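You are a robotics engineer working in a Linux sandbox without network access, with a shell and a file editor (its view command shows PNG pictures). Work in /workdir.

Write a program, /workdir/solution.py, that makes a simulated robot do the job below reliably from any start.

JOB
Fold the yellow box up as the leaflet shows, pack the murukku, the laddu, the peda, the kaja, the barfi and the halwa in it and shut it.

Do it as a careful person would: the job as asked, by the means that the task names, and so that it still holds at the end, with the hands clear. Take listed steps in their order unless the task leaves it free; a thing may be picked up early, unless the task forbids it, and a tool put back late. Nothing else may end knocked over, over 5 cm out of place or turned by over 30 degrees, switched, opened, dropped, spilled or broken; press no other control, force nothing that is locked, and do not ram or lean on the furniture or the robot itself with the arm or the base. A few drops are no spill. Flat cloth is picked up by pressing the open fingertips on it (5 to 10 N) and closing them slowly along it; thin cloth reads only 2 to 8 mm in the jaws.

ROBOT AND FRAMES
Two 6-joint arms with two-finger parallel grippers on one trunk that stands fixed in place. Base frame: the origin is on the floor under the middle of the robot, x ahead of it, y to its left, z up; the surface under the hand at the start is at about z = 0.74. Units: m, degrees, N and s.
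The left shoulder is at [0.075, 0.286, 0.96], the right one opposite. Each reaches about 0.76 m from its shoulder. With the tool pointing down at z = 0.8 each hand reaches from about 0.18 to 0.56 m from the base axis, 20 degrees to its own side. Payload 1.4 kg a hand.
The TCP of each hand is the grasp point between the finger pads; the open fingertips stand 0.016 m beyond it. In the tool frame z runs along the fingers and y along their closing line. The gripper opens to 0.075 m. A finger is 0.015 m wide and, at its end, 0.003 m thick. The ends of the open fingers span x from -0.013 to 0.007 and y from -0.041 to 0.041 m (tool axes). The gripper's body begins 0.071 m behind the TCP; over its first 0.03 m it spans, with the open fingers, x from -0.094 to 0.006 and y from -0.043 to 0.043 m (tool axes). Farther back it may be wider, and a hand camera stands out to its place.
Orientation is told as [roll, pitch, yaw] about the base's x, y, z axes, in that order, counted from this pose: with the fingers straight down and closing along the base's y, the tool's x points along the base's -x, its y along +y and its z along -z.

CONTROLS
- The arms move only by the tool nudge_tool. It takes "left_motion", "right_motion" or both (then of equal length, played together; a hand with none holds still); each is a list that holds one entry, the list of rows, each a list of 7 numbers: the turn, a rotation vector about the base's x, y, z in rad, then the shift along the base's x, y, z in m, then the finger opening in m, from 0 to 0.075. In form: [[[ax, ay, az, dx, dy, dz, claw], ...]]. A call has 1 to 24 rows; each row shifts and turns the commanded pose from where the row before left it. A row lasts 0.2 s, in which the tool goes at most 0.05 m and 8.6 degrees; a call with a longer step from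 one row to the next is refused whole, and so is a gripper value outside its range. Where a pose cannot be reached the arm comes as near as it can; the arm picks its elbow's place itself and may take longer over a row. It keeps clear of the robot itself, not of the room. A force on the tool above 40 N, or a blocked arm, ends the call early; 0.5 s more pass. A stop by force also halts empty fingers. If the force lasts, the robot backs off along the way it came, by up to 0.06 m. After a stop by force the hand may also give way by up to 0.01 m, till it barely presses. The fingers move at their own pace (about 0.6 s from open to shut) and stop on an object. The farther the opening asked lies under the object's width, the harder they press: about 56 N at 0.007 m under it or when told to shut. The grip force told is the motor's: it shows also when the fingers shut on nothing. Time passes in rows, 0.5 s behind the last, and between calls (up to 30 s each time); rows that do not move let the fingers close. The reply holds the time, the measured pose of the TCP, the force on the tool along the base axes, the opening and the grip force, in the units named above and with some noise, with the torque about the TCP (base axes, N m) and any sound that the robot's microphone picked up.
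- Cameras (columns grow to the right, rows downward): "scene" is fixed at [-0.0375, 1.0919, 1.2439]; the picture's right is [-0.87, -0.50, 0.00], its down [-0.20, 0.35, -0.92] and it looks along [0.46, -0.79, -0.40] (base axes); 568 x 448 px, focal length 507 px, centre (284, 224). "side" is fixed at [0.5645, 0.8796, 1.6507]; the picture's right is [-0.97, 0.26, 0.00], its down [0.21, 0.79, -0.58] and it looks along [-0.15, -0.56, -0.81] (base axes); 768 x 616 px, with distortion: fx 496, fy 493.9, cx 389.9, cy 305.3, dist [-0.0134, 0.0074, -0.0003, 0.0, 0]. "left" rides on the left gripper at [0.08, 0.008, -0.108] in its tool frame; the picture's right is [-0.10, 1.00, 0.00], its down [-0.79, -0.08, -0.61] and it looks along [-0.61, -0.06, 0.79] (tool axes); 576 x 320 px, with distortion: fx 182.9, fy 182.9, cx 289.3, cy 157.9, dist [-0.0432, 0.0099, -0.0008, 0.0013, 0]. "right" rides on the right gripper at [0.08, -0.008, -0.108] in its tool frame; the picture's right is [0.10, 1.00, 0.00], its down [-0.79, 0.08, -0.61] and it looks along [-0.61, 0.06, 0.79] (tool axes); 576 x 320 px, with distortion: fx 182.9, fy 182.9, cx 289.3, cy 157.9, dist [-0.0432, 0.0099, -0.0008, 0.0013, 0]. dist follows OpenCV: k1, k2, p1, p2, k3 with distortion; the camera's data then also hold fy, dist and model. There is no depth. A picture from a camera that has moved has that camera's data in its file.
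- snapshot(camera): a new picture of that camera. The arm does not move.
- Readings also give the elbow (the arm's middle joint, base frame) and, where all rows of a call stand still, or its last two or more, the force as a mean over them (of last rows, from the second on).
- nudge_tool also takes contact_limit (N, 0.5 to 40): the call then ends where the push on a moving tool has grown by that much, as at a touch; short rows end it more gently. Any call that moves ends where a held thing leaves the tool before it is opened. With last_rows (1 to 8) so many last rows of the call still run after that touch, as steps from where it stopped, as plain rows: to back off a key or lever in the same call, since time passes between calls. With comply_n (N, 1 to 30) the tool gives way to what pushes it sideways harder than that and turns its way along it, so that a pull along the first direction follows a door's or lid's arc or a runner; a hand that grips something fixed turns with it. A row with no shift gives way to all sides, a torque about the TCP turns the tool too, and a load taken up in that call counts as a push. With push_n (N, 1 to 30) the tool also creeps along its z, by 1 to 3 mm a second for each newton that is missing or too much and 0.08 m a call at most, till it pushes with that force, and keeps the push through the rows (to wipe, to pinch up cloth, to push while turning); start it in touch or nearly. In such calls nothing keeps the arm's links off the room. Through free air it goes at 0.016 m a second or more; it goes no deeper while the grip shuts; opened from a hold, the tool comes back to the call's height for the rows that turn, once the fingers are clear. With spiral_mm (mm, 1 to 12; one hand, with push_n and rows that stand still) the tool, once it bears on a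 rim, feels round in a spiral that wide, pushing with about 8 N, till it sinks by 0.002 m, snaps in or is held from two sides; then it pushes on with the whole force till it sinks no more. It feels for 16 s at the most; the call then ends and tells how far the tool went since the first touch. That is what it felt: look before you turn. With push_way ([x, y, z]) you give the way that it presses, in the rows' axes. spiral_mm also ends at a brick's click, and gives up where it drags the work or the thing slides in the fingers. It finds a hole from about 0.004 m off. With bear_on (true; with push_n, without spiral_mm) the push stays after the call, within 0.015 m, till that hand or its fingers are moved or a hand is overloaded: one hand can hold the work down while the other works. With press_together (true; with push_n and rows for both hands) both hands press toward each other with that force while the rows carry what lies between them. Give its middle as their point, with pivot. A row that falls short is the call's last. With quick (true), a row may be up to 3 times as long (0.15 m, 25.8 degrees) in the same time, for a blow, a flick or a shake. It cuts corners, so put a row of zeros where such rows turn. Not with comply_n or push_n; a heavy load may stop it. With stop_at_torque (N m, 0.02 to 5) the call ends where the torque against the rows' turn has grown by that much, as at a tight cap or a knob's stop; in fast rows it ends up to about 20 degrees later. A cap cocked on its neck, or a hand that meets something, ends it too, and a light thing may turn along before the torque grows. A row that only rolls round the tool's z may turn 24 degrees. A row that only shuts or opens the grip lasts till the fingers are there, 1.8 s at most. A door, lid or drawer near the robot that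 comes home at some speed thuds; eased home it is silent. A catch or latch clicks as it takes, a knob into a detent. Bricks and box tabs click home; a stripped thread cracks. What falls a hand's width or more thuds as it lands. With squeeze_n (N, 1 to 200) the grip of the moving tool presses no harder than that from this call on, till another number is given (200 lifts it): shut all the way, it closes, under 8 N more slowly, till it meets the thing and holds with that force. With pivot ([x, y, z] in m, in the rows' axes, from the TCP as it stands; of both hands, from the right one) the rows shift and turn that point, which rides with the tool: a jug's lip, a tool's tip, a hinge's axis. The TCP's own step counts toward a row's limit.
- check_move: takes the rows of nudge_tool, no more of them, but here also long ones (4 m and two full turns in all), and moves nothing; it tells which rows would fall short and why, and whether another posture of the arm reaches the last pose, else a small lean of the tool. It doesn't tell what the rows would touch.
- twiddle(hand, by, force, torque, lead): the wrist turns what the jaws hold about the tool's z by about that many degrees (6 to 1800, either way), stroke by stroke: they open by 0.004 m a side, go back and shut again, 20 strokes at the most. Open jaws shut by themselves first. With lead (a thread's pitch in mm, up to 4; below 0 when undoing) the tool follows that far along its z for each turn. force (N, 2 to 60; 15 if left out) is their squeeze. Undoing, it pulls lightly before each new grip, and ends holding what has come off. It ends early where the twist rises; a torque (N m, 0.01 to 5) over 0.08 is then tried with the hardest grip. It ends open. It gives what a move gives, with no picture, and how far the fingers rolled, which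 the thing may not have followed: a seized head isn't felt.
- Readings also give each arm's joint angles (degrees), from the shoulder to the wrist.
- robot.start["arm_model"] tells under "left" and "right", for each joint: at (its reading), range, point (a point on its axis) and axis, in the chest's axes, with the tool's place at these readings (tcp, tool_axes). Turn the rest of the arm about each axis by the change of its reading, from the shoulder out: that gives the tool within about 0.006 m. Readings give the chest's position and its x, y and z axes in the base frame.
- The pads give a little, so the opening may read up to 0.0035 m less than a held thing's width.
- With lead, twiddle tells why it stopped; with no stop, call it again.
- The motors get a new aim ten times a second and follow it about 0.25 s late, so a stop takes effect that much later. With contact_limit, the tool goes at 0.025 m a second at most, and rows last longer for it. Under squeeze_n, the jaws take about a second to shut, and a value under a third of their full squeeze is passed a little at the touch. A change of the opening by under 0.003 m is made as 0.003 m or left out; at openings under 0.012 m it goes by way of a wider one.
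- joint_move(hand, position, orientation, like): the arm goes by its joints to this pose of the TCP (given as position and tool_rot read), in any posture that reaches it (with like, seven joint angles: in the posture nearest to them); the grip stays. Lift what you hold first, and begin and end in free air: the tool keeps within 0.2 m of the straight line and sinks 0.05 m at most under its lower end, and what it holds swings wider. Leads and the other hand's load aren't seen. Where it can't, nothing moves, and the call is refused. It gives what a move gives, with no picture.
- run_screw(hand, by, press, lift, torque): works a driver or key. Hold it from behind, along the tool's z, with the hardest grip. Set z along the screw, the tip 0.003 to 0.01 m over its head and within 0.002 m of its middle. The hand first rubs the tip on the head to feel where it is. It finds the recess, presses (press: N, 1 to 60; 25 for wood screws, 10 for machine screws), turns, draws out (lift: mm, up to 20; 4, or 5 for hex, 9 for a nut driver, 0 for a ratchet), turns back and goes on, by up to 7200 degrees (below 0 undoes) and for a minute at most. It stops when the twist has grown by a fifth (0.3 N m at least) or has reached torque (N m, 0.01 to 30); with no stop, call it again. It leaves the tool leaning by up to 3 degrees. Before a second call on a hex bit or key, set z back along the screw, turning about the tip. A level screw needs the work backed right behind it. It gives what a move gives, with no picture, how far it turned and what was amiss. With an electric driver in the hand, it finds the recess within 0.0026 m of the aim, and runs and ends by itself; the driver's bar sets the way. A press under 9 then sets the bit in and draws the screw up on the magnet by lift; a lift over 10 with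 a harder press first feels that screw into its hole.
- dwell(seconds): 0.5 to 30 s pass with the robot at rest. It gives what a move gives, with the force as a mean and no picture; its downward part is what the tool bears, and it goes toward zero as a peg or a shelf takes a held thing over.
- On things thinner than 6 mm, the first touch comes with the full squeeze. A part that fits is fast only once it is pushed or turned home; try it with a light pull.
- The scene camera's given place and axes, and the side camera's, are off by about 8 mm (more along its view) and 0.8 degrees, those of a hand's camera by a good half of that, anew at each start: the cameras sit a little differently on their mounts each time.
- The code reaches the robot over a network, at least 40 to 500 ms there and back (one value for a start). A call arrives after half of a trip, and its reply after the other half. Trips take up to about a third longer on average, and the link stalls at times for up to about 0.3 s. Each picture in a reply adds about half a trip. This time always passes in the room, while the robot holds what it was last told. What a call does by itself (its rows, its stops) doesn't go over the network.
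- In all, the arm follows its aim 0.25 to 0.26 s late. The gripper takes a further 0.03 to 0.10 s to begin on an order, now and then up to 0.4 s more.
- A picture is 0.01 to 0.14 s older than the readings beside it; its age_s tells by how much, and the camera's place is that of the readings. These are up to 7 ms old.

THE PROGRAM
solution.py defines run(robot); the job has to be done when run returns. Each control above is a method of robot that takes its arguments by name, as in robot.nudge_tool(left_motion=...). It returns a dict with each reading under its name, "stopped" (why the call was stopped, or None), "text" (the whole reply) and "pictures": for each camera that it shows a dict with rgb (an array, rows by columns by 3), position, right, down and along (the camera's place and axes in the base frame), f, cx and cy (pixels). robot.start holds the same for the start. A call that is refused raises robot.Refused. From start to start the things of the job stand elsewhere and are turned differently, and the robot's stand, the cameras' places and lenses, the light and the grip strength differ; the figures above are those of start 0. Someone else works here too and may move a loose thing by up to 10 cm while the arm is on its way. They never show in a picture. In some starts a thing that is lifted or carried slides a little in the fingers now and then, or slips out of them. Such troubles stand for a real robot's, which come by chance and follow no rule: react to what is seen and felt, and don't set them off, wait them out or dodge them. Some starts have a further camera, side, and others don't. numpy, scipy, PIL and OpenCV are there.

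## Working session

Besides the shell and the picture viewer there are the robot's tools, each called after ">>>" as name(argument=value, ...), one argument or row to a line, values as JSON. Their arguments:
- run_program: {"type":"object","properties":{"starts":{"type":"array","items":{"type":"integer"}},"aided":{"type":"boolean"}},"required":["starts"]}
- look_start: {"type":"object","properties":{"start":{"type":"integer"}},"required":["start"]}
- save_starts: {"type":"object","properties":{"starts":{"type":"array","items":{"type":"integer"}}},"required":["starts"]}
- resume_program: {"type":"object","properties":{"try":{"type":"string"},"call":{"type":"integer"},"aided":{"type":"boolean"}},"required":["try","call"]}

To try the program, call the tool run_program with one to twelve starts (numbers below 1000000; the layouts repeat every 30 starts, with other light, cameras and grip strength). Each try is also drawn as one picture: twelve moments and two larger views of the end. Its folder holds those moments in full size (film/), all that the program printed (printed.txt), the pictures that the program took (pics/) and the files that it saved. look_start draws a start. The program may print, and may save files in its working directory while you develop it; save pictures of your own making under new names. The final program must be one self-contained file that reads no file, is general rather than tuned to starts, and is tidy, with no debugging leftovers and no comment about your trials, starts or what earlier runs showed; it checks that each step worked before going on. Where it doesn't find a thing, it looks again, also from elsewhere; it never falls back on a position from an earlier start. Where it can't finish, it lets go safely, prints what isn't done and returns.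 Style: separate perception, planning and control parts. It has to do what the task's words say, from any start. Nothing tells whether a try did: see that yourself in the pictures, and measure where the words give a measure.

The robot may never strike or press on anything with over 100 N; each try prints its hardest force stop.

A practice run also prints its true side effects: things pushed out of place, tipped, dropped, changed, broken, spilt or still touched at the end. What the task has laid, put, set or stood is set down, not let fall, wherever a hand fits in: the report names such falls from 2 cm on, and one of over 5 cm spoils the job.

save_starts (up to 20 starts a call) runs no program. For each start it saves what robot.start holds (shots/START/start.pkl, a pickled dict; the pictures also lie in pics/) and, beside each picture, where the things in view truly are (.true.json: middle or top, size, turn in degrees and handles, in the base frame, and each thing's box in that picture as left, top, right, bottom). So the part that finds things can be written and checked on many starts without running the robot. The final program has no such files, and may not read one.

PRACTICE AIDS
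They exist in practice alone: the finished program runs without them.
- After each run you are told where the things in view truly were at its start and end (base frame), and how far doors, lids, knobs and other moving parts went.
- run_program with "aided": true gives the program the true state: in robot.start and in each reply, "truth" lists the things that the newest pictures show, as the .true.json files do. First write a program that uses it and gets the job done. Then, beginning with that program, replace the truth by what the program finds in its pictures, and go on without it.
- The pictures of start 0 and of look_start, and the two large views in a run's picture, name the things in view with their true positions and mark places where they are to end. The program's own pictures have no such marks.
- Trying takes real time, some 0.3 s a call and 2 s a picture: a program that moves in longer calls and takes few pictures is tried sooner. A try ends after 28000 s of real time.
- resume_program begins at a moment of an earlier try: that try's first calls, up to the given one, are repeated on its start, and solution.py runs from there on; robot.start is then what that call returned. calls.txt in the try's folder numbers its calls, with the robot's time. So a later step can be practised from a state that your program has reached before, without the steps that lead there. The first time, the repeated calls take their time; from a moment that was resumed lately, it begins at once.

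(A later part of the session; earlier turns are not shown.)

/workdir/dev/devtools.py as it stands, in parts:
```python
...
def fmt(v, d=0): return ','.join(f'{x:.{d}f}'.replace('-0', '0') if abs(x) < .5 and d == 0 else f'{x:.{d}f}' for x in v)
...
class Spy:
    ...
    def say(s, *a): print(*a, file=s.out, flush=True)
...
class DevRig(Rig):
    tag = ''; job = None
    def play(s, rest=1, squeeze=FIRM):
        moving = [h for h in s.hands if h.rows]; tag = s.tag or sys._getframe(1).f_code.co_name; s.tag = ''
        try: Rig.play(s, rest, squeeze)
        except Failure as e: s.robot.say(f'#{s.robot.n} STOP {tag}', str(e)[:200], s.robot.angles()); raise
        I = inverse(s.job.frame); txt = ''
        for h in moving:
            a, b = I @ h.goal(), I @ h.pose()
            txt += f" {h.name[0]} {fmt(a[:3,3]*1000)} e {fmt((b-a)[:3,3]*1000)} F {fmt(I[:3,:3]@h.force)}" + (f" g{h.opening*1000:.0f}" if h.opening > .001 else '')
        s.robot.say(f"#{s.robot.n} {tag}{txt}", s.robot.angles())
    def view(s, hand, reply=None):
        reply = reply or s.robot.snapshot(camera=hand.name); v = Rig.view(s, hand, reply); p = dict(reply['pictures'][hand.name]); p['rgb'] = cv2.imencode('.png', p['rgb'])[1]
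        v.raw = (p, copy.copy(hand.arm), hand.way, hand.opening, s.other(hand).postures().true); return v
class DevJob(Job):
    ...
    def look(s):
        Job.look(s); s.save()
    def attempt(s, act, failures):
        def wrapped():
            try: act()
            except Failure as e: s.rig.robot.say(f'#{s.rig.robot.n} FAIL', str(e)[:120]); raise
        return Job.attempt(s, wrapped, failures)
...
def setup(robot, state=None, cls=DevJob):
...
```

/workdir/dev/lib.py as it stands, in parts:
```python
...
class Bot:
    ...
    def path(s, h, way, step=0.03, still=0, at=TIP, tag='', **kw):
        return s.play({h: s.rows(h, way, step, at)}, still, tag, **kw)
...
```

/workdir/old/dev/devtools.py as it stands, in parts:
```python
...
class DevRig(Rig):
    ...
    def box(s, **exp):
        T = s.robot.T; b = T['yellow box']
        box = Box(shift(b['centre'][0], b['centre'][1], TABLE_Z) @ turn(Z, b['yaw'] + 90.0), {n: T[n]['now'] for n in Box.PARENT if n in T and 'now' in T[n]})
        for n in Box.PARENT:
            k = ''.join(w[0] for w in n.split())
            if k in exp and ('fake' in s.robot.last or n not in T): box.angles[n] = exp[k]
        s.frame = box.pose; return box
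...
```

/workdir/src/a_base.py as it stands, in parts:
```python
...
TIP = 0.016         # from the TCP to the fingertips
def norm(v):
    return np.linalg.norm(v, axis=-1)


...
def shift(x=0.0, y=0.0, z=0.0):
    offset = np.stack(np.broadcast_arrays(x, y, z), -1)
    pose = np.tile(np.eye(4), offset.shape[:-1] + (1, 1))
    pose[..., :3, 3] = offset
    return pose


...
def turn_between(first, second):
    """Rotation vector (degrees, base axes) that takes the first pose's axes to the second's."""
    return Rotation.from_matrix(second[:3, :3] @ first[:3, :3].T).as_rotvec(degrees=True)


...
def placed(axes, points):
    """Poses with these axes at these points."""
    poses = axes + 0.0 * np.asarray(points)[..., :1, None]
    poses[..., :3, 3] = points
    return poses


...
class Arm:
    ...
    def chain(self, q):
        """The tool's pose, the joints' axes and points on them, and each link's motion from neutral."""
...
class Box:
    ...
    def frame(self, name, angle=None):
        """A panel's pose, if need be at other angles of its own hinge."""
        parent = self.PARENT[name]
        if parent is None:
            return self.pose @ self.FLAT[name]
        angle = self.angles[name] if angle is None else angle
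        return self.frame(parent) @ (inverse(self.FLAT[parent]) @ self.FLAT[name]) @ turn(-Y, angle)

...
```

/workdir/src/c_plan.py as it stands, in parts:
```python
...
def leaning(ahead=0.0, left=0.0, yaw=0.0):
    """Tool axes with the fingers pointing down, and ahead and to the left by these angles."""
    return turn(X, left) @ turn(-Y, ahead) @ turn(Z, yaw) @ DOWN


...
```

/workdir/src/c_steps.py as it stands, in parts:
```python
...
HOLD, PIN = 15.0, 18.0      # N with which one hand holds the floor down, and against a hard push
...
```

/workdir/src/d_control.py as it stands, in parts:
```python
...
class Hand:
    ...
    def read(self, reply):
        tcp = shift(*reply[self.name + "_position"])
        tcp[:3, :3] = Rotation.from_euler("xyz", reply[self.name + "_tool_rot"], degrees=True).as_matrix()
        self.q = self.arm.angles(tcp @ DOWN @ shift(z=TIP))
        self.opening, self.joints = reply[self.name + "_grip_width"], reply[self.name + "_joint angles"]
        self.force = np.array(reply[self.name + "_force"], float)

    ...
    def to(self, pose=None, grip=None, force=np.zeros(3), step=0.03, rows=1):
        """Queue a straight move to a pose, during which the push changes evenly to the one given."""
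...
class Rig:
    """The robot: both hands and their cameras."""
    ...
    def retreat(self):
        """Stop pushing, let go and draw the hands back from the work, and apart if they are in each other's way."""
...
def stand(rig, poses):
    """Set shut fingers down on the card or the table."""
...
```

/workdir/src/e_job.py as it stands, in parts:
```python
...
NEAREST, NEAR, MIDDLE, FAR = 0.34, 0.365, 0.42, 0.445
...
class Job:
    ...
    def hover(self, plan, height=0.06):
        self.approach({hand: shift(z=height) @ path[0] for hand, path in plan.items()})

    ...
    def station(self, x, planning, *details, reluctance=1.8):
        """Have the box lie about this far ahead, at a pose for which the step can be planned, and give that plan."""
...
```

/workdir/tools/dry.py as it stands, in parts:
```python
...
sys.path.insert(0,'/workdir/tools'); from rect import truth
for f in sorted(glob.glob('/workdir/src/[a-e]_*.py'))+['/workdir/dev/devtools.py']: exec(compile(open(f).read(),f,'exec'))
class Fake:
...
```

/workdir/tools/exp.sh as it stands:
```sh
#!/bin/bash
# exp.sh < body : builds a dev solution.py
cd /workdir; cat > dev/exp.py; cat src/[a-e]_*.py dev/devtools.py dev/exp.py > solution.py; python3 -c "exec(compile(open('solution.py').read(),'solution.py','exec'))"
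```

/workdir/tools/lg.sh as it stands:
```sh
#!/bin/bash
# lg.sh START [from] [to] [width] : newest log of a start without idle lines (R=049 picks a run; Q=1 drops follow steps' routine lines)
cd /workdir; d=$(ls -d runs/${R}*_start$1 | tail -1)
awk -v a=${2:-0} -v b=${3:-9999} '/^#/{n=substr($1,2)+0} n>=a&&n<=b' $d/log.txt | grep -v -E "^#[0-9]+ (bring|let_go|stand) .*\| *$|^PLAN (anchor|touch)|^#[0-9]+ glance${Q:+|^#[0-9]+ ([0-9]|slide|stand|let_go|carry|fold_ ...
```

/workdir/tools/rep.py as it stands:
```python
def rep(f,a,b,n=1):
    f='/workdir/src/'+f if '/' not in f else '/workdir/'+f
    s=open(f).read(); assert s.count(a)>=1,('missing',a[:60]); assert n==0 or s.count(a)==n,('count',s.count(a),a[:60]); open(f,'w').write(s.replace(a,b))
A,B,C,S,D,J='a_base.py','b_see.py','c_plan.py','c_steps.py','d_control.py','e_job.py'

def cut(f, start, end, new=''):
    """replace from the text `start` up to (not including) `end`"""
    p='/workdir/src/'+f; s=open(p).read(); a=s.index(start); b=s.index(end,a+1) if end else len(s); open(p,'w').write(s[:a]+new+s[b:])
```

View /workdir/runs/070_start20/film/08_663s.png

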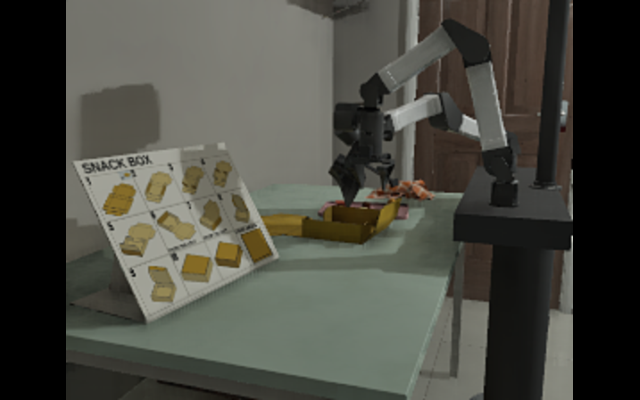

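```bash
cd /workdir
python3 - <<'E'
import glob,re
for d in sorted(glob.glob('/workdir/runs/06[679]_start*')+glob.glob('/workdir/runs/070_start*')):
    st={}; out=[]; prev=''; wtmax=0
    for l in open(d+'/log.txt'):
        if 'LOOK' in l: continue
        last=dict(st)
        st.update(re.findall(r'\b(fw|wt|iw)=(-?\d+)',l)); wtmax=max(wtmax,int(st.get('wt',0)))
        if 'pinch_home' in l:
            if 'pinch_home' not in prev and 'heard' not in prev: out.append(f"\n   max{wtmax} [{last.get('fw')}/{last.get('wt')}/{last.get('iw')}]")
            g=re.search(r' g(\d+)',l); out.append(f"{st['wt']}/{st['iw']}"+('STOP' if 'STOP' in l else f"g{g and g.group(1)}"))
        if 'heard' in l and 'click' in l: out.append('C'*l.count('click'))
        prev=l
    if out: print(d[-11:].strip('/'),' '.join(out).strip()[:400])
E
```

```text
066_start11 max98 [90/98/43] 96/64g24 72/102g14 76/104g9 CC 80/100g9
066_start12 max96 [88/96/48] 95/65g24 72/101g14 70/109g10 79/102g9 76/103g14 CC 85/96g8 86/94g9
066_start13 max98 [88/97/49] 96/63g24 71/102g14 70/109g10 76/104g9 72/106g14 CC 84/97g9 85/96g9
066_start15 max96 [88/92/61] 96/64g26 70/106g13 73/107g9 75/105g9 74/105g14 CC 83/98g9 83/98g9
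066_start3 max96 [88/96/42] 94/66g23 73/100g15 70/110g9 77/104g9 73/106g14 CC 84/96g8 87/94g9
066_start4 max98 [90/98/40] 96/63g24 73/100g15 76/104g9 CC 82/98g9
066_start5 max97 [88/97/48] 96/63g25 71/103g14 68/112g9 74/106g9 80/100STOP
066_start7 max98 [89/98/44] 96/63g24 72/101g14 70/109g10 77/103g9 81/98STOP
067_start10 max98 [90/98/39] 97/62g23 74/97g15 74/106g9 CC 80/100g9
067_start12 max95 [88/95/48] 95/65g23 72/102g14 70/108g10 77/103g9 73/106g14 CC 84/97g9 85/96g9
067_start14 max98 [89/97/56] 96/64g25 71/104g14 68/112g9 72/108g9 76/103STOP CC
067_start15 max94 [88/92/62] 94/67g26 70/107g12 71/109g8 72/108g9 71/108g12 76/104g8 77/104g9 CC
067_start16 max98 [88/98/43] 96/64g24 72/102g14 71/110g9 78/103g9 74/105g14 CC 84/97g9 86/95g9
067_start17 max97 [88/96/50] 96/63g24 70/105g14 77/103g9 CC 80/100g9
067_start18 max98 [90/98/41] 96/63g23 72/101g14 70/108g10 78/102g9 74/105g13 CC 86/94g9 90/91g9
067_start19 max99 [90/99/47] 98/62g23 77/92g16 70/109g10 76/104g9 74/105g13 CC 86/95g9 88/92g9
067_start4 max98 [90/98/44] 97/63g23 78/92g16 71/104g12 74/106g9 72/107g13 CC 86/94g9 90/91g9
067_start6 max97 [88/97/50] 96/64g24 72/102g14 75/106g9 CC 80/101g9
067_start9 max98 [88/97/46] 96/64g23 72/100g15 70/108g10 75/105g9 70/108g13 CC 83/98g9 85/96g9
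069_start8 max97 [88/97/47] 96/63g23 73/99g14 70/109g10 77/103g9 72/106g15 CC 87/94g9 88/93g9
070_start19 max98 [90/98/42] 97/62g23 76/95g16 70/108g10 74/107g9 79/100STOP CC
070_start20 max52 [89/41/106] 52/124g11 55/122g11 61/118g8 64/116g9 55/120g13 67/113g8 70/110g9
070_start21 max78 [88/78/70] 73/99g15 71/109STOP 
   max78 [86/58/86] 70/110g9 64/111g14 72/108g9 74/106g9 65/107g16 71/109g9 73/107g9 
   max78 [86/57/87] 68/112g9 69/110STOP
070_start22 max97 [88/97/44] 96/64g23 72/102g14 70/108g10 74/107g9 71/108g12 CC 80/100g9 84/97g9
070_start23 max98 [91/98/46] 97/62g23 72/100g14 71/109g9 76/104g9 72/107g14 CC 82/98g9 83/97g9
070_start25 max97 [89/97/46] 96/64g24 72/100g15 75/105g9 CC 80/100g9
070_start26 max97 [89/97/62] 94/66g26 70/106g13 70/108g10 71/109g9 69/109g12 74/107g8 74/106g9 CC
070_start27 max98 [90/98/41] 97/62g23 73/99g15 70/107g10 77/103g9 73/106g13 CC 85/95g9 88/92g9
070_start28 max97 [88/97/47] 96/64g24 76/94g16 70/108g10 78/102g9 CC 81/98STOP
070_start29 max98 [90/98/40] 96/63g23 73/100g15 70/108g10 79/102g9 73/106g13 CC 87/93g9 90/90g9
070_start4 max98 [89/98/42] 97/63g24 76/94g16 70/108g10 76/105g9 73/106g12 CC 85/95g9 88/92g9
```

```bash
cd /workdir; sed -n '381,384p' runs/070_start21/calls.txt | cut -c1-300; R=070 tools/lg.sh 24 20 100 190 | grep -v "bring\|glance" | head -60
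```

```text
381 780.5 s nudge_tool
382 783.1 s nudge_tool
383 784.9 s dwell
384 787.4 s nudge_tool
PLAN survey 16 0.98 [0.49, 0.45]
LOOK box 294,249,10 gauge -11.1,2.2,-0.4 tray 436,-38,0 0,0
#33 DONE find t=52 real=70 cpu=11
PLAN raise the right side r4:0.24 l31:0.91 gap 33
PLAN slide the box l0:1.00 r1:0.98 gap 127
PLAN slide the box l0:1.00 r1:0.98 gap 127
#39 slide l 108,90,3 e -2,-1,0 F -4,1,5 r 68,-147,4 e -6,-5,0 F -5,-1,8 | 360,234,4
#40 slide l 108,90,3 e -1,-1,0 F -3,0,6 r 68,-147,4 e -1,-7,-1 F -4,0,4 | 363,234,4
#41 slide l 108,90,3 e -1,-1,0 F -3,1,6 r 68,-147,4 e 1,-8,-1 F -3,-2,4 | 363,234,5
#42 slide l 108,90,3 e 6,0,0 F -3,1,5 r 68,-147,4 e 6,-4,-1 F -2,-1,5 | 367,237,4
#43 slide l 108,90,3 e 7,0,0 F -1,1,6 r 68,-147,4 e 15,6,0 F 2,0,1
#44 slide l 108,90,73 e 0,1,0 F -1,0,-2 r 68,-147,74 e 0,0,-3 F 1,0,-1
#48 LOOK 272/273 356,239,4 e 0,0,0 
PLAN raise the right side r4:0.17 l31:0.91 gap 35
#54 raise_side l -15,25,5 e 0,0,0 F 0,9,17 r -15,-152,0 e 1,0,3 F 1,-12,1 | rs=1
#55 raise_side r -15,-152,2 e 0,0,3 F 3,-8,2 | rs=0
#56 raise_side r -15,-152,2 e -1,0,2 F 2,-8,2
#57 raise_side r -15,-152,2 e -1,0,2 F 1,-8,2
#59 STOP 12/32 t5.0 stopped in row 4 (right hand): the arm was blocked (hand on something outside); the commanded pose is now the measured one | rs=1
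#59 FAIL stopped in row 4 (right hand): the arm was blocked (hand on something outside); the commanded pose is now the measured o
#60 retreat l -15,26,5 e -1,-1,0 F 1,-1,2 r -17,-150,9 e 2,-1,1 F 0,-1,0
#61 retreat l -15,53,58 e 2,-1,-3 F 0,-1,0
#62 retreat r -34,-154,66 e 6,3,1 F 2,2,0
#68 LOOK 300/301 356,239,4 e 0,0,0 rs=1(+0) rfe=0(+0) rbe=-0(-0)
PLAN raise the right side r4:0.19 l34:0.90 gap 30
#74 raise_side l -15,25,6 e 0,-1,0 F 0,9,17 r -15,-152,0 e -1,-1,1 F 1,-14,0 | rs=0
#76 STOP raise_side stopped in row 11 (right hand): the arm was blocked (hand on something outside); the commanded pose is now the measured one | 366,237,4 rs=1
#76 FAIL stopped in row 11 (right hand): the arm was blocked (hand on something outside); the commanded pose is now the measured 
#77 retreat l -15,24,6 e -1,-1,0 F 1,1,2 r -17,-151,3 e 0,1,0 F 0,1,1
#78 retreat l -16,52,59 e 1,0,-3 F 1,-1,-1 | 366,238,4
#79 retreat r -34,-152,61 e 7,4,-2 F 1,1,-1
#85 LOOK 277/279 356,239,3 e 1,-1,0 rs=1(-0) rfe=-0(-0) rbe=0(+0)
PLAN raise the right side r4:0.06 l30:0.83 gap 31
#91 raise_side l -40,25,5 e 0,0,0 F 0,10,17 r -15,-152,0 e -1,-1,1 F 0,-14,0
#93 STOP raise_side stopped in row 11 (right hand): the arm was blocked (hand on something outside); the commanded pose is now the measured one
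#93 FAIL stopped in row 11 (right hand): the arm was blocked (hand on something outside); the commanded pose is now the measured 
#94 retreat l -40,26,5 e -1,-1,0 F 2,0,2 r -16,-151,3 e -1,1,0 F 0,0,0
#95 retreat l -40,53,58 e 0,0,0 F 0,0,-1
#96 retreat r -34,-152,60 e 6,7,4 F 1,1,-1
```

```bash
cd /workdir; R=070 tools/lg.sh 26 330 460 170 | grep -v "glance" | head -80
```

```text
#330 201/219 t3.1 l -73,54,31 e 3,0,15 F -2,0,14 g42 | iw=15 lfe=99 wt=92
#331 203/219 t4.9 l -73,54,30 e 2,1,14 F -2,-1,18 g42 | iw=22 lfe=98 wt=90
#332 206/219 t6.7 l -73,54,28 e 3,1,9 F 1,1,17 g39 | iw=40 lfe=95 wt=83
#333 218/219 t7.9 l -75,54,23 e -1,-2,-20 F 3,0,6 g34 | 455,73,-1 fw=89 iw=62 lfe=90 rs=90 wt=97
#334 pinch_home l -81,54,11 e 5,-1,-9 F 3,-1,-4 g26 | 454,73,-1 iw=66 ls=91 wt=94
#335 pinch_home l -81,54,11 e -5,-2,-8 F 4,-1,-3 g13 | 450,74,-1 fw=90 iw=106 wt=70
#336 pinch_home l -83,54,11 e -7,-1,-5 F -5,0,-2 g10 | 447,75,0 t1 bw=1 iw=108
#337 pinch_home l -83,54,11 e -7,1,-1 F -5,1,0 g9 | 447,76,-1 t2 bw=2 iw=109 wt=71
#338 pinch_home l -81,54,11 e -20,3,-7 F 5,-2,2 g12 | 438,81,1 t3 bw=-2 wt=69
#339 pinch_home l -83,54,11 e -17,4,-6 F -6,3,-2 g8 | 438,80,0 t1 bw=1 iw=107 wt=74
#340 pinch_home l -83,54,11 e -15,5,1 F -8,4,2 g9 | 439,81,-1 t3 bw=3 iw=106
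#341 roll_front l -83,54,81 e 2,0,-1 F 0,-1,-2 g60 r 35,-25,8 e -14,6,-1 F -3,0,15 | 441,80,-1 bw=0 iw=104 wt=75
#342 let_go r 35,-25,68 e -3,5,2 F -1,0,-1 | iw=103 wt=76
#344 bring r -82,-56,133 e 0,-2,0 F -1,-1,1 | rfe=90
#346 LOOK 371/386 441,82,-1 e 2,0,0 fw=90(+0) wt=82(+6) iw=98(-5) lbe=83(-3) rbe=89
#346 DONE roll the front wall over t=689 real=896 cpu=77
PLAN lift the lid r15:0.48 l2:-0.00 gap 139
#351 lift_lid l -169,76,29 e 0,3,-3 F 1,1,-1 | 466,38,-3
#353 lift_lid r 147,-100,23 e 5,-1,4 F -5,-2,0
#354 lift_lid l -159,76,28 e -2,6,-6 F -2,0,-1
#355 20/110 t2.5 r 126,-100,64 e -2,7,15 F 4,0,-0
#356 45/110 t1.0 r 82,-101,102 e 0,2,2 F 3,1,0
#357 65/110 t1.0 r 38,-101,117 e -1,0,-2 F 3,0,-1
#358 88/110 t1.0 r -7,-102,116 e -3,-2,-5 F 2,0,0
#359 110/110 t0.4 r -36,-103,101 e 1,-2,-4 F 2,0,-1
#360 lift_lid r 126,-149,87 e 1,1,-5 F 4,1,-1
#361 lift_lid l -161,114,74 e 0,-1,-1 F 0,0,-2 g40
#365 LOOK wide 374/424 465,39,-3 e 1,-1,0 bw=-1 l=1
PLAN lift the lid r15:0.44 l2:0.05 gap 104
#370 lift_lid l -198,102,29 e -1,3,-2 F 1,0,0 | 503,8,0 iw=102 wt=77
#372 lift_lid r 125,-60,23 e 13,0,23 F -5,-2,4 | 508,22,1 t1 bw=1 rbe=67 rs=92
#373 lift_lid l -188,103,28 e -3,7,-6 F -1,-1,1
#374 20/110 t2.5 r 104,-61,64 e 0,5,13 F 4,1,-1 | 508,22,1 bw=0 rbe=72
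#375 44/110 t1.3 r 63,-64,101 e -2,0,2 F 3,1,-1
#376 65/110 t1.0 r 17,-66,117 e -1,0,0 F 3,0,0
#377 90/110 t0.7 r -31,-69,115 e 1,-1,-3 F 2,0,-1
#378 110/110 t0.7 r -57,-70,101 e 1,-2,-4 F 2,1,-0
#379 lift_lid r 107,-110,87 e 1,2,-1 F 3,0,-1
#380 lift_lid l -191,141,74 e 1,1,-2 F 0,0,-2 g40
#384 LOOK wide 320/384 508,22,1 e 2,-2,0 bw=-1 l=1
PLAN lift the lid r15:0.37 l2:0.08 gap 80
#389 lift_lid l -232,135,29 e 9,-6,7 F 1,0,2 g1 | 378,42,0 t14 iw=101 ls=92 rs=91 wt=78
#390 bring r 67,-101,57 e 3,1,-3 F -4,0,1 | 382,46,2 t14 l=-1
#392 STOP lift_lid stopped in row 5 (left hand): the held thing left the tool; the commanded pose is now the measured one | 359,52,9 l=0 rbe=73 rw=1
#392 FAIL stopped in row 5 (left hand): the held thing left the tool; the commanded pose is now the measured one
#393 retreat l -220,132,35 e -1,-1,0 F 0,0,0 r 81,-64,34 e 3,1,3 F 0,1,0
#394 retreat l -235,172,77 e 0,-2,0 F 0,-1,-1
#395 retreat r 71,-112,69 e -1,2,-6 F 4,1,-1
#401 LOOK 281/319 356,52,9 e -1,-2,1 bw=1 l=-1 rbe=88(+16)
PLAN lift the lid r43:0.19 l162:0.38 gap 16
#405 lift_lid l -82,-49,29 e -3,1,-1 F 0,-2,-1 g9 | 359,58,10 t15 iw=103 wt=77
#406 bring r 217,-149,52 e 0,1,2 F -3,0,0 | 359,58,11 t16
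#407 lift_lid r 241,-99,29 e 4,-3,6 F -5,-2,2 | l=-1
#408 lift_lid l -72,-49,28 e 6,-1,0 F -2,3,2 g9 | 372,60,11 iw=102 l=9 rs=89 rw=5 wt=79
PLAN heard click, click
#409 20/110 t2.5 r 220,-100,70 e 0,-7,-12 F 5,-1,-4 | 371,62,12 t1 iw=101 rbe=74 rw=10 wt=80
#410 36/110 t3.7 r 194,-100,97 e -4,-7,-17 F 5,-2,-5 | 371,63,12 t1
#411 52/110 t4.0 r 161,-100,115 e -1,-8,-14 F 5,-1,-3 | 368,65,12 t1 rw=6 wt=79
#412 70/110 t4.0 r 120,-101,124 e -3,-4,-13 F 4,-2,-2 | 367,65,12 rbe=75 rw=4
#413 98/110 t3.7 r 73,-101,116 e -9,-2,-14 F 3,-1,-0 | 368,65,12 rbe=82 rw=3
#414 lift_lid r 206,-149,78 e 0,1,-2 F 4,-1,-2 | rw=1
#415 lift_lid l -73,-38,88 e -2,-1,0 F 0,0,-1 g40 | 368,63,11 wt=78
#416 bring l 58,47,182 e 1,0,1 F 0,1,-1 | ls=91 lw=1 l=57
#419 LOOK 275/299 365,64,11 e -1,-1,0 bw=1 l=55(-2)
PLAN lift the lid r24:0.34 l2:-0.47 gap 168
#422 lift_lid l -92,83,29 e 0,1,0 F 1,1,-1 | 391,11,6 ls=92
#423 bring r 159,-196,60 e 1,-1,0 F -3,0,1 | l=56
#424 lift_lid r 184,-160,19 e 7,-1,8 F -3,0,2 | 390,11,10 bw=-2 l=30
#425 lift_lid l -82,81,28 e -1,5,-4 F -2,1,1
#426 20/110 t2.5 r 163,-156,61 e 1,2,9 F 3,1,0 | l=37 rw=0
#427 43/110 t1.6 r 124,-148,96 e -2,3,3 F 2,0,-1
#428 65/110 t1.0 r 77,-138,113 e -2,1,-2 F 2,0,0
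#429 90/110 t0.7 r 30,-129,111 e -2,-1,-3 F 2,0,-1
#430 110/110 t0.3 r 4,-124,97 e 0,-2,-1 F 2,0,-1
#431 lift_lid r 146,-194,90 e 0,1,1 F 3,0,0
#432 lift_lid l -76,119,74 e 0,-1,0 F -1,0,-2 g40
#435 LOOK wide 304/338 387,11,10 e -1,-2,0 bw=1 l=35 rbe=87(+5)
PLAN lift the lid r16:0.35 l2:-0.49 gap 94
#440 lift_lid l -86,163,29 e 0,1,0 F 1,0,-1 | 424,-33,10 iw=100 wt=79
#441 bring r 174,-116,57 e 0,-1,2 F -4,0,0 | bw=0 l=48
```

```bash
cd /workdir
python3 - <<'E'
exec(open('/workdir/tools/rep.py').read())
T='/workdir/dev/devtools.py'
rep(T,"""    def view(s, hand, reply=None):""","""    def lag(s, h):
        m = h.arm.chain(h.q)[0] @ shift(z=-TIP)
        return f" [{h.name[0]} lag {fmt(h.command - h.q)} {norm((h.sent - m)[:3, 3]) * 1000:.0f}mm {norm(turn_between(m, h.sent)):.0f}deg cmd {fmt(h.command)}]"
    def recover(s, rows, stopped, short):
        if stopped and 'blocked' in stopped: s.robot.say('LAG', *[s.lag(h) for h in rows])
        Rig.recover(s, rows, stopped, short)
    def view(s, hand, reply=None):""")
rep(T,"""if h.opening > .001 else '')
""","""if h.opening > .001 else '') + s.lag(h) * s.verbose
""")
rep(T,"tag = ''; job = None","tag = ''; job = None; verbose = False")
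E
tools/exp.sh <<'E'
def run(robot):
    DevRig.verbose = True
    job, rig = setup(robot, '070_start24/state48.pkl'); job.trust = True
    for k in range(2):
        job.attempt(functools.partial(job.raise_side, 'right side'), k); job.look()
E
sed -n '/^class Arm/,/^def pattern/p' src/a_base.py | head -120
```

```text
class Arm:
    """Kinematics of one arm. Its poses are those of the point between the fingertips, in tool axes."""

    JOINTS = [0, 1, 3, 4, 5, 6]
    NEUTRAL = np.array([0.0, 0.0, 90.0, 0.0, 90.0, 0.0])       # upper arm upright, the rest straight ahead
    SAG = np.array([0.0, 0.05, 0.0, 0.56, 0.6, 0.0])           # degrees that a link bends per N m
    PLAY = np.array([0.17, 0.07, 0.0, 0.03, 0.09, 0.07])       # degrees that a link trails its motor
    STIFFNESS = np.array([80.0, 85.0, 85.0, 14.0, 12.0, 10.0])  # N m per rad
    WEIGHTS = np.array([0.0, 12.7, 8.8, 4.4, 3.4, 5.4])        # N
    # Errors: joint zeros (6), shift and tilt of the base (3 + 2), shift and turn of the camera (3 + 3).
    ERROR_MEAN = np.r_[np.zeros(10), -0.5, np.zeros(6)]
    ERROR_SPREAD = np.r_[0.3, 0.5, 0.5, 3.0, 0.6, 2.5, 0.010, 0.005, 0.005, 0.4, 0.4, [0.005] * 3, [0.35] * 3]
    # Drag: friction at no load (6, degrees), friction per load (6), share of the weight that no motor bears (1).
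    DRAG_MEAN = np.r_[0.25, 0.5, 0.5, 0.6, 0.75, 0.8, [0.18] * 6, 0.05]
    DRAG_SPREAD = np.r_[[0.2] * 6, [0.06] * 6, 0.06]

    def __init__(self, description, chest):
        self.limits = np.array(description["range"], float)[self.JOINTS]
        self.zero = np.array(description["at"], float)[self.JOINTS]
        self.points = apply(chest, np.array(description["point"], float)[self.JOINTS])
        self.axes = unit(np.array(description["axis"], float)[self.JOINTS] @ chest[:3, :3].T)
        tool = shift(*description["tcp"])
        tool[:3, :3] = Rotation.from_matrix(np.array(description["tool_axes"], float).T).as_matrix()
        self.tool = chest @ tool @ shift(z=TIP)
        self.tool, self.axes, self.points = self.chain(self.NEUTRAL)[:3]
        self.zero = self.NEUTRAL
        self.errors, self.drag = self.ERROR_MEAN, self.DRAG_MEAN
        self.eye = np.eye(4)                                       # the camera's pose in the tool

    def chain(self, q):
        """The tool's pose, the joints' axes and points on them, and each link's motion from neutral."""
        link, links = np.eye(4), []
        for joint, (axis, point) in enumerate(zip(self.axes, self.points)):
            motion = turn(axis, q[..., joint] - self.zero[joint])
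            motion[..., :3, 3] = point - motion[..., :3, :3] @ point
            link = link @ motion
            links.append(link)
        links = np.stack(links, -3)
        axes = (links[..., :3, :3] @ self.axes[..., None])[..., 0]
        points = (links[..., :3, :3] @ self.points[..., None])[..., 0] + links[..., :3, 3]
        return link @ self.tool, axes, points, links

    def unchain(self, pose):
        """Joint angles for a pose, elbow up. Beyond the arm's reach the elbow's angle passes its limit."""
        base, shoulder, elbow, bend = self.points[:4]
        wrist = np.array([self.points[4, 0], *self.points[5, 1:]])
        motion = pose @ inverse(self.tool)
        reach = apply(motion, wrist) - base
        swing = bearing(reach[..., 0], reach[..., 1])
        hand = turn(Z, -swing) @ motion
        pitch = bearing(hand[..., 0, 0], -hand[..., 2, 0])
        yaw = np.degrees(np.arcsin(np.clip(hand[..., 1, 0], -1.0, 1.0)))
        roll = bearing(hand[..., 1, 1], -hand[..., 1, 2])
        first, upper, fore, last = (v[0] - 1j * v[2] for v in (shoulder - base, elbow - shoulder, bend - elbow, wrist - bend))
        span = norm(reach[..., :2]) - 1j * reach[..., 2] - first - last * np.exp(1j * np.radians(pitch))
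        cosine = (abs(span) ** 2 - abs(upper) ** 2 - abs(fore) ** 2) / (2 * abs(upper) * abs(fore))
        knee = np.arccos(np.clip(cosine, -1.0, 1.0)) - np.angle(fore / upper)
        lift = np.degrees(np.angle(span / (upper + fore * np.exp(1j * knee))))
        knee = np.degrees(knee)
        angles = np.stack([swing, lift, knee, wrap(pitch - lift - knee), yaw, roll], -1)
        return self.NEUTRAL + angles * np.sign(self.axes.sum(1))

    def angles(self, pose):
        """Like unchain, without what the small skews of the axes leave over."""
        q = self.unchain(pose)
        return q + wrap(q - self.unchain(self.chain(q)[0]))

    def load(self, q):
        """The torque of the arm's own weight on each joint."""
        pose, axes, points = self.chain(q)[:3]
        centres = np.concatenate([(points[..., :3, :] + points[..., 1:4, :]) / 2, points[..., 4:, :],
                                  apply(pose, [[-0.044, 0.0, -0.101]])], -2)
        beyond = np.triu(np.ones((6, 6))) * self.WEIGHTS
        return (axes * cross(beyond @ centres - beyond.sum(1)[:, None] * points, -Z)).sum(-1)

    def torques(self, q, force):
        pose, axes, points = self.chain(q)[:3]
        return (cross(axes, pose[..., None, :3, 3] - points) * np.asarray(force)[..., None, :]).sum(-1)

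    def give(self, q, force):
        """How far the command has to lie beyond q for the fingertips to push with this force."""
        torques = self.torques(q, force)
        return np.degrees(torques / self.STIFFNESS) + self.SAG * torques

    def drag_terms(self, q, way, force):
        """How far each joint trails its command, per unit of each of the figures in DRAG_MEAN."""
        load, degrees = self.load(q), np.degrees(1.0 / self.STIFFNESS)
        return np.c_[np.diag(way), np.diag(way * np.abs(load - self.torques(q, force)) * degrees), -load * degrees]

    def mount(self, errors):
        return shift(*(self.points[0] + errors[6:9])) @ turn_by([*errors[9:11], 0.0]) @ shift(*-self.points[0])

    def pose(self, q, way=0.0, errors=None):
        """The true pose when the motors read q, having last turned that way."""
        errors = self.errors if errors is None else errors
        return self.mount(errors) @ self.chain(q + errors[:6] + self.SAG * self.load(q) - self.PLAY * way)[0]

    def camera(self, q, way=0.0, errors=None):
        """The true pose of the hand's camera."""
        errors = self.errors if errors is None else errors
        return self.pose(q, way, errors) @ placed(turn_by(errors[14:]) @ self.eye, self.eye[:3, 3] + errors[11:14])

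    def solve(self, pose):
        """What the motors read when the tool truly has this pose."""
        q = self.angles(inverse(self.mount(self.errors)) @ pose) - self.errors[:6]
        return q - self.SAG * self.load(q)

    def room(self, q):
        """Degrees left to the nearest joint limit."""
        return np.minimum(q - self.limits[:, 0], self.limits[:, 1] - q).min(-1)


CARD = 0.003        # thickness of the card


def side_of(name):
    return 1 if name.startswith("left") else -1


def mirrored(half):Traceback (most recent call last):
  File "<stdin>", line 3, in <module>
  File "<string>", line 3, in rep
FileNotFoundError: [Errno 2] No such file or directory: '/workdir//workdir/dev/devtools.py'
```

>>> resume_program(
  try="070_start24",
  call=48,
  aided=true,
)

```text
start 24: the program ran to its end; ended at 165 s after 40 calls; force stops 0; side effects: none; picture: runs/071_start24/film.png
truly, at the start (base frame, m): yellow box middle [0.305, 0.247, 0.741], turned -80.0 degrees; murukku middle [0.362, 0.005, 0.753], turned -104.0 degrees; yellow box inside top [0.306, 0.248, 0.743], turned -80.0 degrees; laddu middle [0.363, -0.085, 0.761], turned -97.0 degrees; peda middle [0.448, 0.006, 0.753], turned -90.0 degrees; kaja middle [0.449, -0.084, 0.753], turned -83.0 degrees; barfi middle [0.534, 0.007, 0.753], turned -76.0 degrees; halwa middle [0.535, -0.083, 0.754], turned -69.0 degrees; yellow box right side middle [0.326, 0.127, 0.741], turned to 0.0 degrees (shut 90.0, open 0.0); yellow box right front ear middle [0.215, 0.108, 0.741], turned to -0.0 degrees (shut 90.0, open 0.0); yellow box right back ear middle [0.436, 0.147, 0.741], turned to 0.0 degrees (shut 90.0, open 0.0); dishcloth middle [0.356, -0.347, 0.759], its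 own corners [[0.315, -0.324, 0.741], [0.311, -0.403, 0.747], [0.453, -0.394, 0.742], [0.5, -0.271, 0.741]], 27% lying open; yellow box front wall middle [0.194, 0.228, 0.741], turned to -0.0 degrees (shut 90.0, open 0.0); yellow box wall top middle [0.166, 0.223, 0.741], turned to -0.0 degrees (shut 90.0, open 0.0); yellow box back wall middle [0.415, 0.267, 0.741], turned to -0.0 degrees (shut 90.0, open 0.0); yellow box inner wall middle [0.138, 0.218, 0.741], turned to -0.0 degrees (shut 90.0, open 0.0)
truly, at the end (base frame, m): yellow box middle [0.366, 0.237, 0.742], turned -86.0 degrees; murukku middle [0.362, 0.005, 0.753], turned -104.0 degrees; yellow box inside top [0.368, 0.237, 0.743], turned -86.0 degrees; laddu middle [0.363, -0.085, 0.761], turned -97.0 degrees; peda middle [0.448, 0.006, 0.753], turned -90.0 degrees; kaja middle [0.449, -0.084, 0.753], turned -83.0 degrees; barfi middle [0.534, 0.007, 0.753], turned -76.0 degrees; halwa middle [0.535, -0.083, 0.754], turned -69.0 degrees; yellow box right side middle [0.375, 0.115, 0.742], turned to 0.5 degrees (shut 90.0, open 0.0); yellow box right front ear middle [0.263, 0.108, 0.742], turned to 0.0 degrees (shut 90.0, open 0.0); yellow box front wall middle [0.254, 0.23, 0.742], turned to 0.0 degrees (shut 90.0, open 0.0); yellow box wall top middle [0.226, 0.228, 0.742], turned to -0.0 degrees (shut 90.0, open 0.0); yellow box left side middle [0.358, 0.359, 0.742], turned to 0.0 degrees (shut 90.0, open 0.0); yellow box inner wall middle [0.197, 0.226, 0.742], turned to -0.0 degrees (shut 90.0, open 0.0); yellow box left front ear middle [0.246, 0.351, 0.742], turned to 0.0 degrees (shut 90.0, open 0.0); yellow box right back ear middle [0.486, 0.123, 0.742], turned to 0.0 degrees (shut 90.0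, open 0.0)
truly, parts that move: yellow box right side turns from 90 (shut) to 0 (open) degrees: 0 at the start, 0 to 4.2 on the way, 0.5 at the end; yellow box right front ear turns from 90 (shut) to 0 (open) degrees: -0 at the start, -0 to -0 on the way, 0 at the end; yellow box right back ear turns from 90 (shut) to 0 (open) degrees: 0 at the start, 0 to 0 on the way, 0 at the end; yellow box front wall turns from 90 (shut) to 0 (open) degrees: -0 at the start, -0 to -0 on the way, 0 at the end; yellow box wall top turns from 90 (shut) to 0 (open) degrees: -0 at the start, -0 to -0 on the way, -0 at the end; yellow box back wall turns from 90 (shut) to 0 (open) degrees: -0 at the start, -0 to -0 on the way, -0 at the end; yellow box inner wall turns from 90 (shut) to 0 (open) degrees: -0 at the start, -0 to -0 on the way, -0 at the end; yellow box left side turns from 90 (shut) to 0 (open) degrees: 0 at the start, 0 to 0 on the way, 0 at the end
Trying again: stopped in row 4 (right hand): the arm was blocked (hand on something outside); the commanded pose is now the measured one
Trying again: stopped in row 4 (right hand): the arm was blocked (hand on something outside); the commanded pose is now the measured one
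```

```bash
cd /workdir; cat tools/rep.py
python3 - <<'E'
exec(open('/workdir/tools/rep.py').read())
T='dev/devtools.py'
rep(T,"""    def view(s, hand, reply=None):""","""    def lag(s, h):
        m = h.arm.chain(h.q)[0] @ shift(z=-TIP)
        return f" [{h.name[0]} lag {fmt(h.command - h.q)} {norm((h.sent - m)[:3, 3]) * 1000:.0f}mm {norm(turn_between(m, h.sent)):.0f}deg cmd {fmt(h.command)}]"
    def recover(s, rows, stopped, short):
        if stopped and 'blocked' in stopped: s.robot.say('LAG', *[s.lag(h) for h in rows])
        Rig.recover(s, rows, stopped, short)
    def view(s, hand, reply=None):""")
rep(T,"""if h.opening > .001 else '')
""","""if h.opening > .001 else '') + s.lag(h) * s.verbose
""")
rep(T,"tag = ''; job = None","tag = ''; job = None; verbose = False")
E
tools/exp.sh <<'E'
def run(robot):
    DevRig.verbose = True
    job, rig = setup(robot, '070_start24/state48.pkl'); job.trust = True
    for k in range(2):
        job.attempt(functools.partial(job.raise_side, 'right side'), k); job.look()
E
```

```text
def rep(f,a,b,n=1):
    f='/workdir/src/'+f if '/' not in f else '/workdir/'+f
    s=open(f).read(); assert s.count(a)>=1,('missing',a[:60]); assert n==0 or s.count(a)==n,('count',s.count(a),a[:60]); open(f,'w').write(s.replace(a,b))
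A,B,C,S,D,J='a_base.py','b_see.py','c_plan.py','c_steps.py','d_control.py','e_job.py'

def cut(f, start, end, new=''):
    """replace from the text `start` up to (not including) `end`"""
    p='/workdir/src/'+f; s=open(p).read(); a=s.index(start); b=s.index(end,a+1) if end else len(s); open(p,'w').write(s[:a]+new+s[b:])
```

>>> resume_program(
  try="070_start24",
  call=48,
  aided=true,
)

```text
start 24: the program ran to its end; ended at 157 s after 34 calls; force stops 0; side effects: none; picture: runs/072_start24/film.png
truly, at the start (base frame, m): yellow box middle [0.305, 0.247, 0.741], turned -80.0 degrees; murukku middle [0.362, 0.005, 0.753], turned -104.0 degrees; yellow box inside top [0.306, 0.248, 0.743], turned -80.0 degrees; laddu middle [0.363, -0.085, 0.761], turned -97.0 degrees; peda middle [0.448, 0.006, 0.753], turned -90.0 degrees; kaja middle [0.449, -0.084, 0.753], turned -83.0 degrees; barfi middle [0.534, 0.007, 0.753], turned -76.0 degrees; halwa middle [0.535, -0.083, 0.754], turned -69.0 degrees; yellow box right side middle [0.326, 0.127, 0.741], turned to 0.0 degrees (shut 90.0, open 0.0); yellow box right front ear middle [0.215, 0.108, 0.741], turned to -0.0 degrees (shut 90.0, open 0.0); yellow box right back ear middle [0.436, 0.147, 0.741], turned to 0.0 degrees (shut 90.0, open 0.0); dishcloth middle [0.356, -0.347, 0.759], its own corners [[0.315, -0.324, 0.741], [0.311, -0.403, 0.747], [0.453, -0.394, 0.742], [0.5, -0.271, 0.741]], 27% lying open; yellow box front wall middle [0.194, 0.228, 0.741], turned to -0.0 degrees (shut 90.0, open 0.0); yellow box wall top middle [0.166, 0.223, 0.741], turned to -0.0 degrees (shut 90.0, open 0.0); yellow box back wall middle [0.415, 0.267, 0.741], turned to -0.0 degrees (shut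 90.0, open 0.0); yellow box inner wall middle [0.138, 0.218, 0.741], turned to -0.0 degrees (shut 90.0, open 0.0)
truly, at the end (base frame, m): yellow box middle [0.366, 0.238, 0.742], turned -86.0 degrees; murukku middle [0.362, 0.005, 0.753], turned -104.0 degrees; yellow box inside top [0.368, 0.238, 0.743], turned -86.0 degrees; laddu middle [0.363, -0.085, 0.761], turned -97.0 degrees; peda middle [0.448, 0.006, 0.753], turned -90.0 degrees; kaja middle [0.449, -0.084, 0.753], turned -83.0 degrees; barfi middle [0.534, 0.007, 0.753], turned -76.0 degrees; halwa middle [0.535, -0.083, 0.754], turned -69.0 degrees; yellow box right side middle [0.374, 0.116, 0.742], turned to 1.3 degrees (shut 90.0, open 0.0); yellow box right front ear middle [0.262, 0.109, 0.742], turned to 0.0 degrees (shut 90.0, open 0.0); yellow box front wall middle [0.254, 0.231, 0.742], turned to 0.0 degrees (shut 90.0, open 0.0); yellow box left side middle [0.359, 0.36, 0.742], turned to 0.0 degrees (shut 90.0, open 0.0); yellow box back wall middle [0.478, 0.245, 0.741], turned to -0.0 degrees (shut 90.0, open 0.0); yellow box wall top middle [0.225, 0.229, 0.742], turned to -0.0 degrees (shut 90.0, open 0.0); yellow box right back ear middle [0.486, 0.124, 0.742], turned to 0.0 degrees (shut 90.0, open 0.0); yellow box left front ear middle [0.246, 0.353, 0.742], turned to 0.0 degrees (shut 90.0, open 0.0)
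truly, parts that move: yellow box right side turns from 90 (shut) to 0 (open) degrees: 0 at the start, 0 to 1.3 on the way, 1.3 at the end; yellow box right front ear turns from 90 (shut) to 0 (open) degrees: -0 at the start, -0 to -0 on the way, 0 at the end; yellow box right back ear turns from 90 (shut) to 0 (open) degrees: 0 at the start, 0 to 0 on the way, 0 at the end; yellow box front wall turns from 90 (shut) to 0 (open) degrees: -0 at the start, -0 to -0 on the way, 0 at the end; yellow box wall top turns from 90 (shut) to 0 (open) degrees: -0 at the start, -0 to -0 on the way, -0 at the end; yellow box back wall turns from 90 (shut) to 0 (open) degrees: -0 at the start, -0 to -0 on the way, -0 at the end; yellow box inner wall turns from 90 (shut) to 0 (open) degrees: -0 at the start, -0 to -0 on the way, -0 at the end; yellow box left side turns from 90 (shut) to 0 (open) degrees: -0 at the start, -0 to -0 on the way, 0 at the end
Trying again: stopped in row 11 (right hand): the arm was blocked (hand on something outside); the commanded pose is now the measured one
Trying again: stopped in row 11 (right hand): the arm was blocked (hand on something outside); the commanded pose is now the measured one
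```

```bash
cd /workdir; R=072 tools/lg.sh 24 0 100 260 | grep -v "bring\|glance\|retreat"
```

```text
PLAN raise the right side r4:0.17 l31:0.91 gap 35
#54 raise_side l -15,25,5 e 0,0,0 F 1,11,18 [l lag 2,4,1,-2,-1,1 31mm 4deg cmd -6,41,119,27,62,-3] r -15,-152,0 e 1,0,2 F 2,-13,0 [r lag 3,-1,-2,-13,-9,4 94mm 19deg cmd 54,65,51,39,79,44]
LAG  [r lag 4,-2,-1,-14,-6,3 101mm 19deg cmd 59,50,77,16,96,48]
#56 STOP raise_side stopped in row 11 (right hand): the arm was blocked (hand on something outside); the commanded pose is now the measured one
#56 FAIL stopped in row 11 (right hand): the arm was blocked (hand on something outside); the commanded pose is now the measured 
#65 LOOK 297/299 356,238,4 e 0,0,0 rs=0(+0) rfe=0(+0) rbe=-0(-0)
PLAN raise the right side r4:0.24 l34:0.88 gap 30
#70 stand l -15,25,6 e 0,-1,0 F 0,-1,7 [l lag 0,2,1,-3,4,-2 24mm 5deg cmd -12,40,119,27,68,21] r -15,-159,0 e -3,1,0 F 0,1,9 [r lag 0,3,1,0,2,0 40mm 5deg cmd 50,68,58,51,91,39] | 366,237,4
#71 raise_side l -15,25,6 e 0,-1,0 F 0,10,17 [l lag 2,4,2,-3,1,1 32mm 4deg cmd -9,42,120,27,65,24] r -15,-152,0 e -2,0,1 F 1,-11,0 [r lag 3,-2,-1,-13,-9,4 95mm 19deg cmd 54,65,51,39,79,44] | 366,238,4
LAG  [r lag 3,-2,-1,-14,-6,3 101mm 20deg cmd 59,50,77,16,96,48]
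#73 STOP raise_side stopped in row 11 (right hand): the arm was blocked (hand on something outside); the commanded pose is now the measured one | rs=1
#73 FAIL stopped in row 11 (right hand): the arm was blocked (hand on something outside); the commanded pose is now the measured 
#82 LOOK 296/297 356,239,3 e 1,0,0 rs=1(+0) rfe=1(+1) rbe=-0(-0)
```

```bash
cd /workdir; sed -i 's/{fmt(h.command - h.q)} {norm((h.sent - m)\[:3, 3\]) \* 1000:.0f}mm {norm(turn_between(m, h.sent)):.0f}deg cmd {fmt(h.command)}\]/{fmt(h.command - h.q, 1)} {norm((h.sent - m)[:3, 3]) * 1000:.0f}mm {norm(turn_between(m, h.sent)):.1f}deg]/' dev/devtools.py
tools/exp.sh <<'E'
def run(robot):
    DevRig.verbose = True
    global LEAD
    LEAD = 0.2
    job, rig = setup(robot, '070_start24/state48.pkl'); job.trust = True
    name = 'right side'
    for lean, yaw in ((0, 8), (17, 8), (17, 50)):
        plan = job.station(NEAR, job.planner.raise_side, name)
        job.hover(plan)
        (worker, path), (helper, (hold,)) = plan.items()
        axes = job.box.pose @ leaning(lean, 1.0, yaw)
        out = job.box.frame(name, 0.0)[:3, 0]
        stand(rig, {worker: placed(axes, path[0][:3, 3]), helper: hold})
        try:
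            worker.to(placed(axes, path[1][:3, 3]), force=-5 * Z, rows=3)
            for P in np.r_[9, 11, 12:20:0.5]:
                helper.to(hold, force=0.65 * P * out - PIN * Z, rows=4); worker.to(force=-P * out - 4 * Z, rows=4); rig.tag = f'P{P}'; rig.play()
        except Failure: pass
        rig.retreat(); job.look()
E
```

```text
(no output)
```

>>> resume_program(
  try="070_start24",
  call=48,
  aided=true,
)

```text
start 24: the program ran to its end; ended at 255 s after 94 calls; force stops 1, the hardest at 40 N; side effects: none; picture: runs/073_start24/film.png
truly, at the start (base frame, m): yellow box middle [0.305, 0.247, 0.741], turned -80.0 degrees; murukku middle [0.362, 0.005, 0.753], turned -104.0 degrees; yellow box inside top [0.306, 0.248, 0.743], turned -80.0 degrees; laddu middle [0.363, -0.085, 0.761], turned -97.0 degrees; peda middle [0.448, 0.006, 0.753], turned -90.0 degrees; kaja middle [0.449, -0.084, 0.753], turned -83.0 degrees; barfi middle [0.534, 0.007, 0.753], turned -76.0 degrees; halwa middle [0.535, -0.083, 0.754], turned -69.0 degrees; yellow box right side middle [0.326, 0.127, 0.741], turned to 0.0 degrees (shut 90.0, open 0.0); yellow box right front ear middle [0.215, 0.108, 0.741], turned to -0.0 degrees (shut 90.0, open 0.0); yellow box right back ear middle [0.436, 0.147, 0.741], turned to 0.0 degrees (shut 90.0, open 0.0); dishcloth middle [0.356, -0.347, 0.759], its own corners [[0.315, -0.324, 0.741], [0.311, -0.403, 0.747], [0.453, -0.394, 0.742], [0.5, -0.271, 0.741]], 27% lying open; yellow box front wall middle [0.194, 0.228, 0.741], turned to -0.0 degrees (shut 90.0, open 0.0); yellow box wall top middle [0.166, 0.223, 0.741], turned to -0.0 degrees (shut 90.0, open 0.0); yellow box back wall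 middle [0.415, 0.267, 0.741], turned to -0.0 degrees (shut 90.0, open 0.0); yellow box inner wall middle [0.138, 0.218, 0.741], turned to -0.0 degrees (shut 90.0, open 0.0)
truly, at the end (base frame, m): yellow box middle [0.37, 0.228, 0.742], turned -89.0 degrees; murukku middle [0.362, 0.005, 0.753], turned -104.0 degrees; yellow box inside top [0.372, 0.228, 0.743], turned -89.0 degrees; laddu middle [0.363, -0.085, 0.761], turned -97.0 degrees; peda middle [0.448, 0.006, 0.753], turned -90.0 degrees; kaja middle [0.449, -0.084, 0.753], turned -83.0 degrees; barfi middle [0.534, 0.007, 0.753], turned -76.0 degrees; halwa middle [0.535, -0.083, 0.754], turned -69.0 degrees; yellow box left side middle [0.368, 0.35, 0.742], turned to 0.1 degrees (shut 90.0, open 0.0); yellow box front wall middle [0.258, 0.227, 0.742], turned to 0.2 degrees (shut 90.0, open 0.0); yellow box right side middle [0.372, 0.106, 0.742], turned to 0.0 degrees (shut 90.0, open 0.0); yellow box right front ear middle [0.259, 0.105, 0.742], turned to 1.1 degrees (shut 90.0, open 0.0); yellow box wall top middle [0.229, 0.226, 0.742], turned to -0.1 degrees (shut 90.0, open 0.0); yellow box left front ear middle [0.256, 0.349, 0.742], turned to 0.0 degrees (shut 90.0, open 0.0); yellow box inner wall middle [0.201, 0.226, 0.742], turned to -0.0 degrees (shut 90.0, open 0.0); yellow box left back ear middle [0.48, 0.352, 0.742], turned to 0.1 degrees (shut 90.0, open 0.0)
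truly, parts that move: yellow box right side turns from 90 (shut) to 0 (open) degrees: 0 at the start, 0 to 2.3 on the way, 0 at the end; yellow box right front ear turns from 90 (shut) to 0 (open) degrees: -0 at the start, -0 to 1.2 on the way, 1.1 at the end; yellow box right back ear turns from 90 (shut) to 0 (open) degrees: 0 at the start, 0 to 0 on the way, 0 at the end; yellow box front wall turns from 90 (shut) to 0 (open) degrees: -0 at the start, -0 to 0.2 on the way, 0.2 at the end; yellow box wall top turns from 90 (shut) to 0 (open) degrees: -0 at the start, -0.1 to -0 on the way, -0.1 at the end; yellow box back wall turns from 90 (shut) to 0 (open) degrees: -0 at the start, -0 to -0 on the way, -0 at the end; yellow box inner wall turns from 90 (shut) to 0 (open) degrees: -0 at the start, -0 to -0 on the way, -0 at the end; yellow box left side turns from 90 (shut) to 0 (open) degrees: -0 at the start, -0 to 0.1 on the way, 0.1 at the end
```

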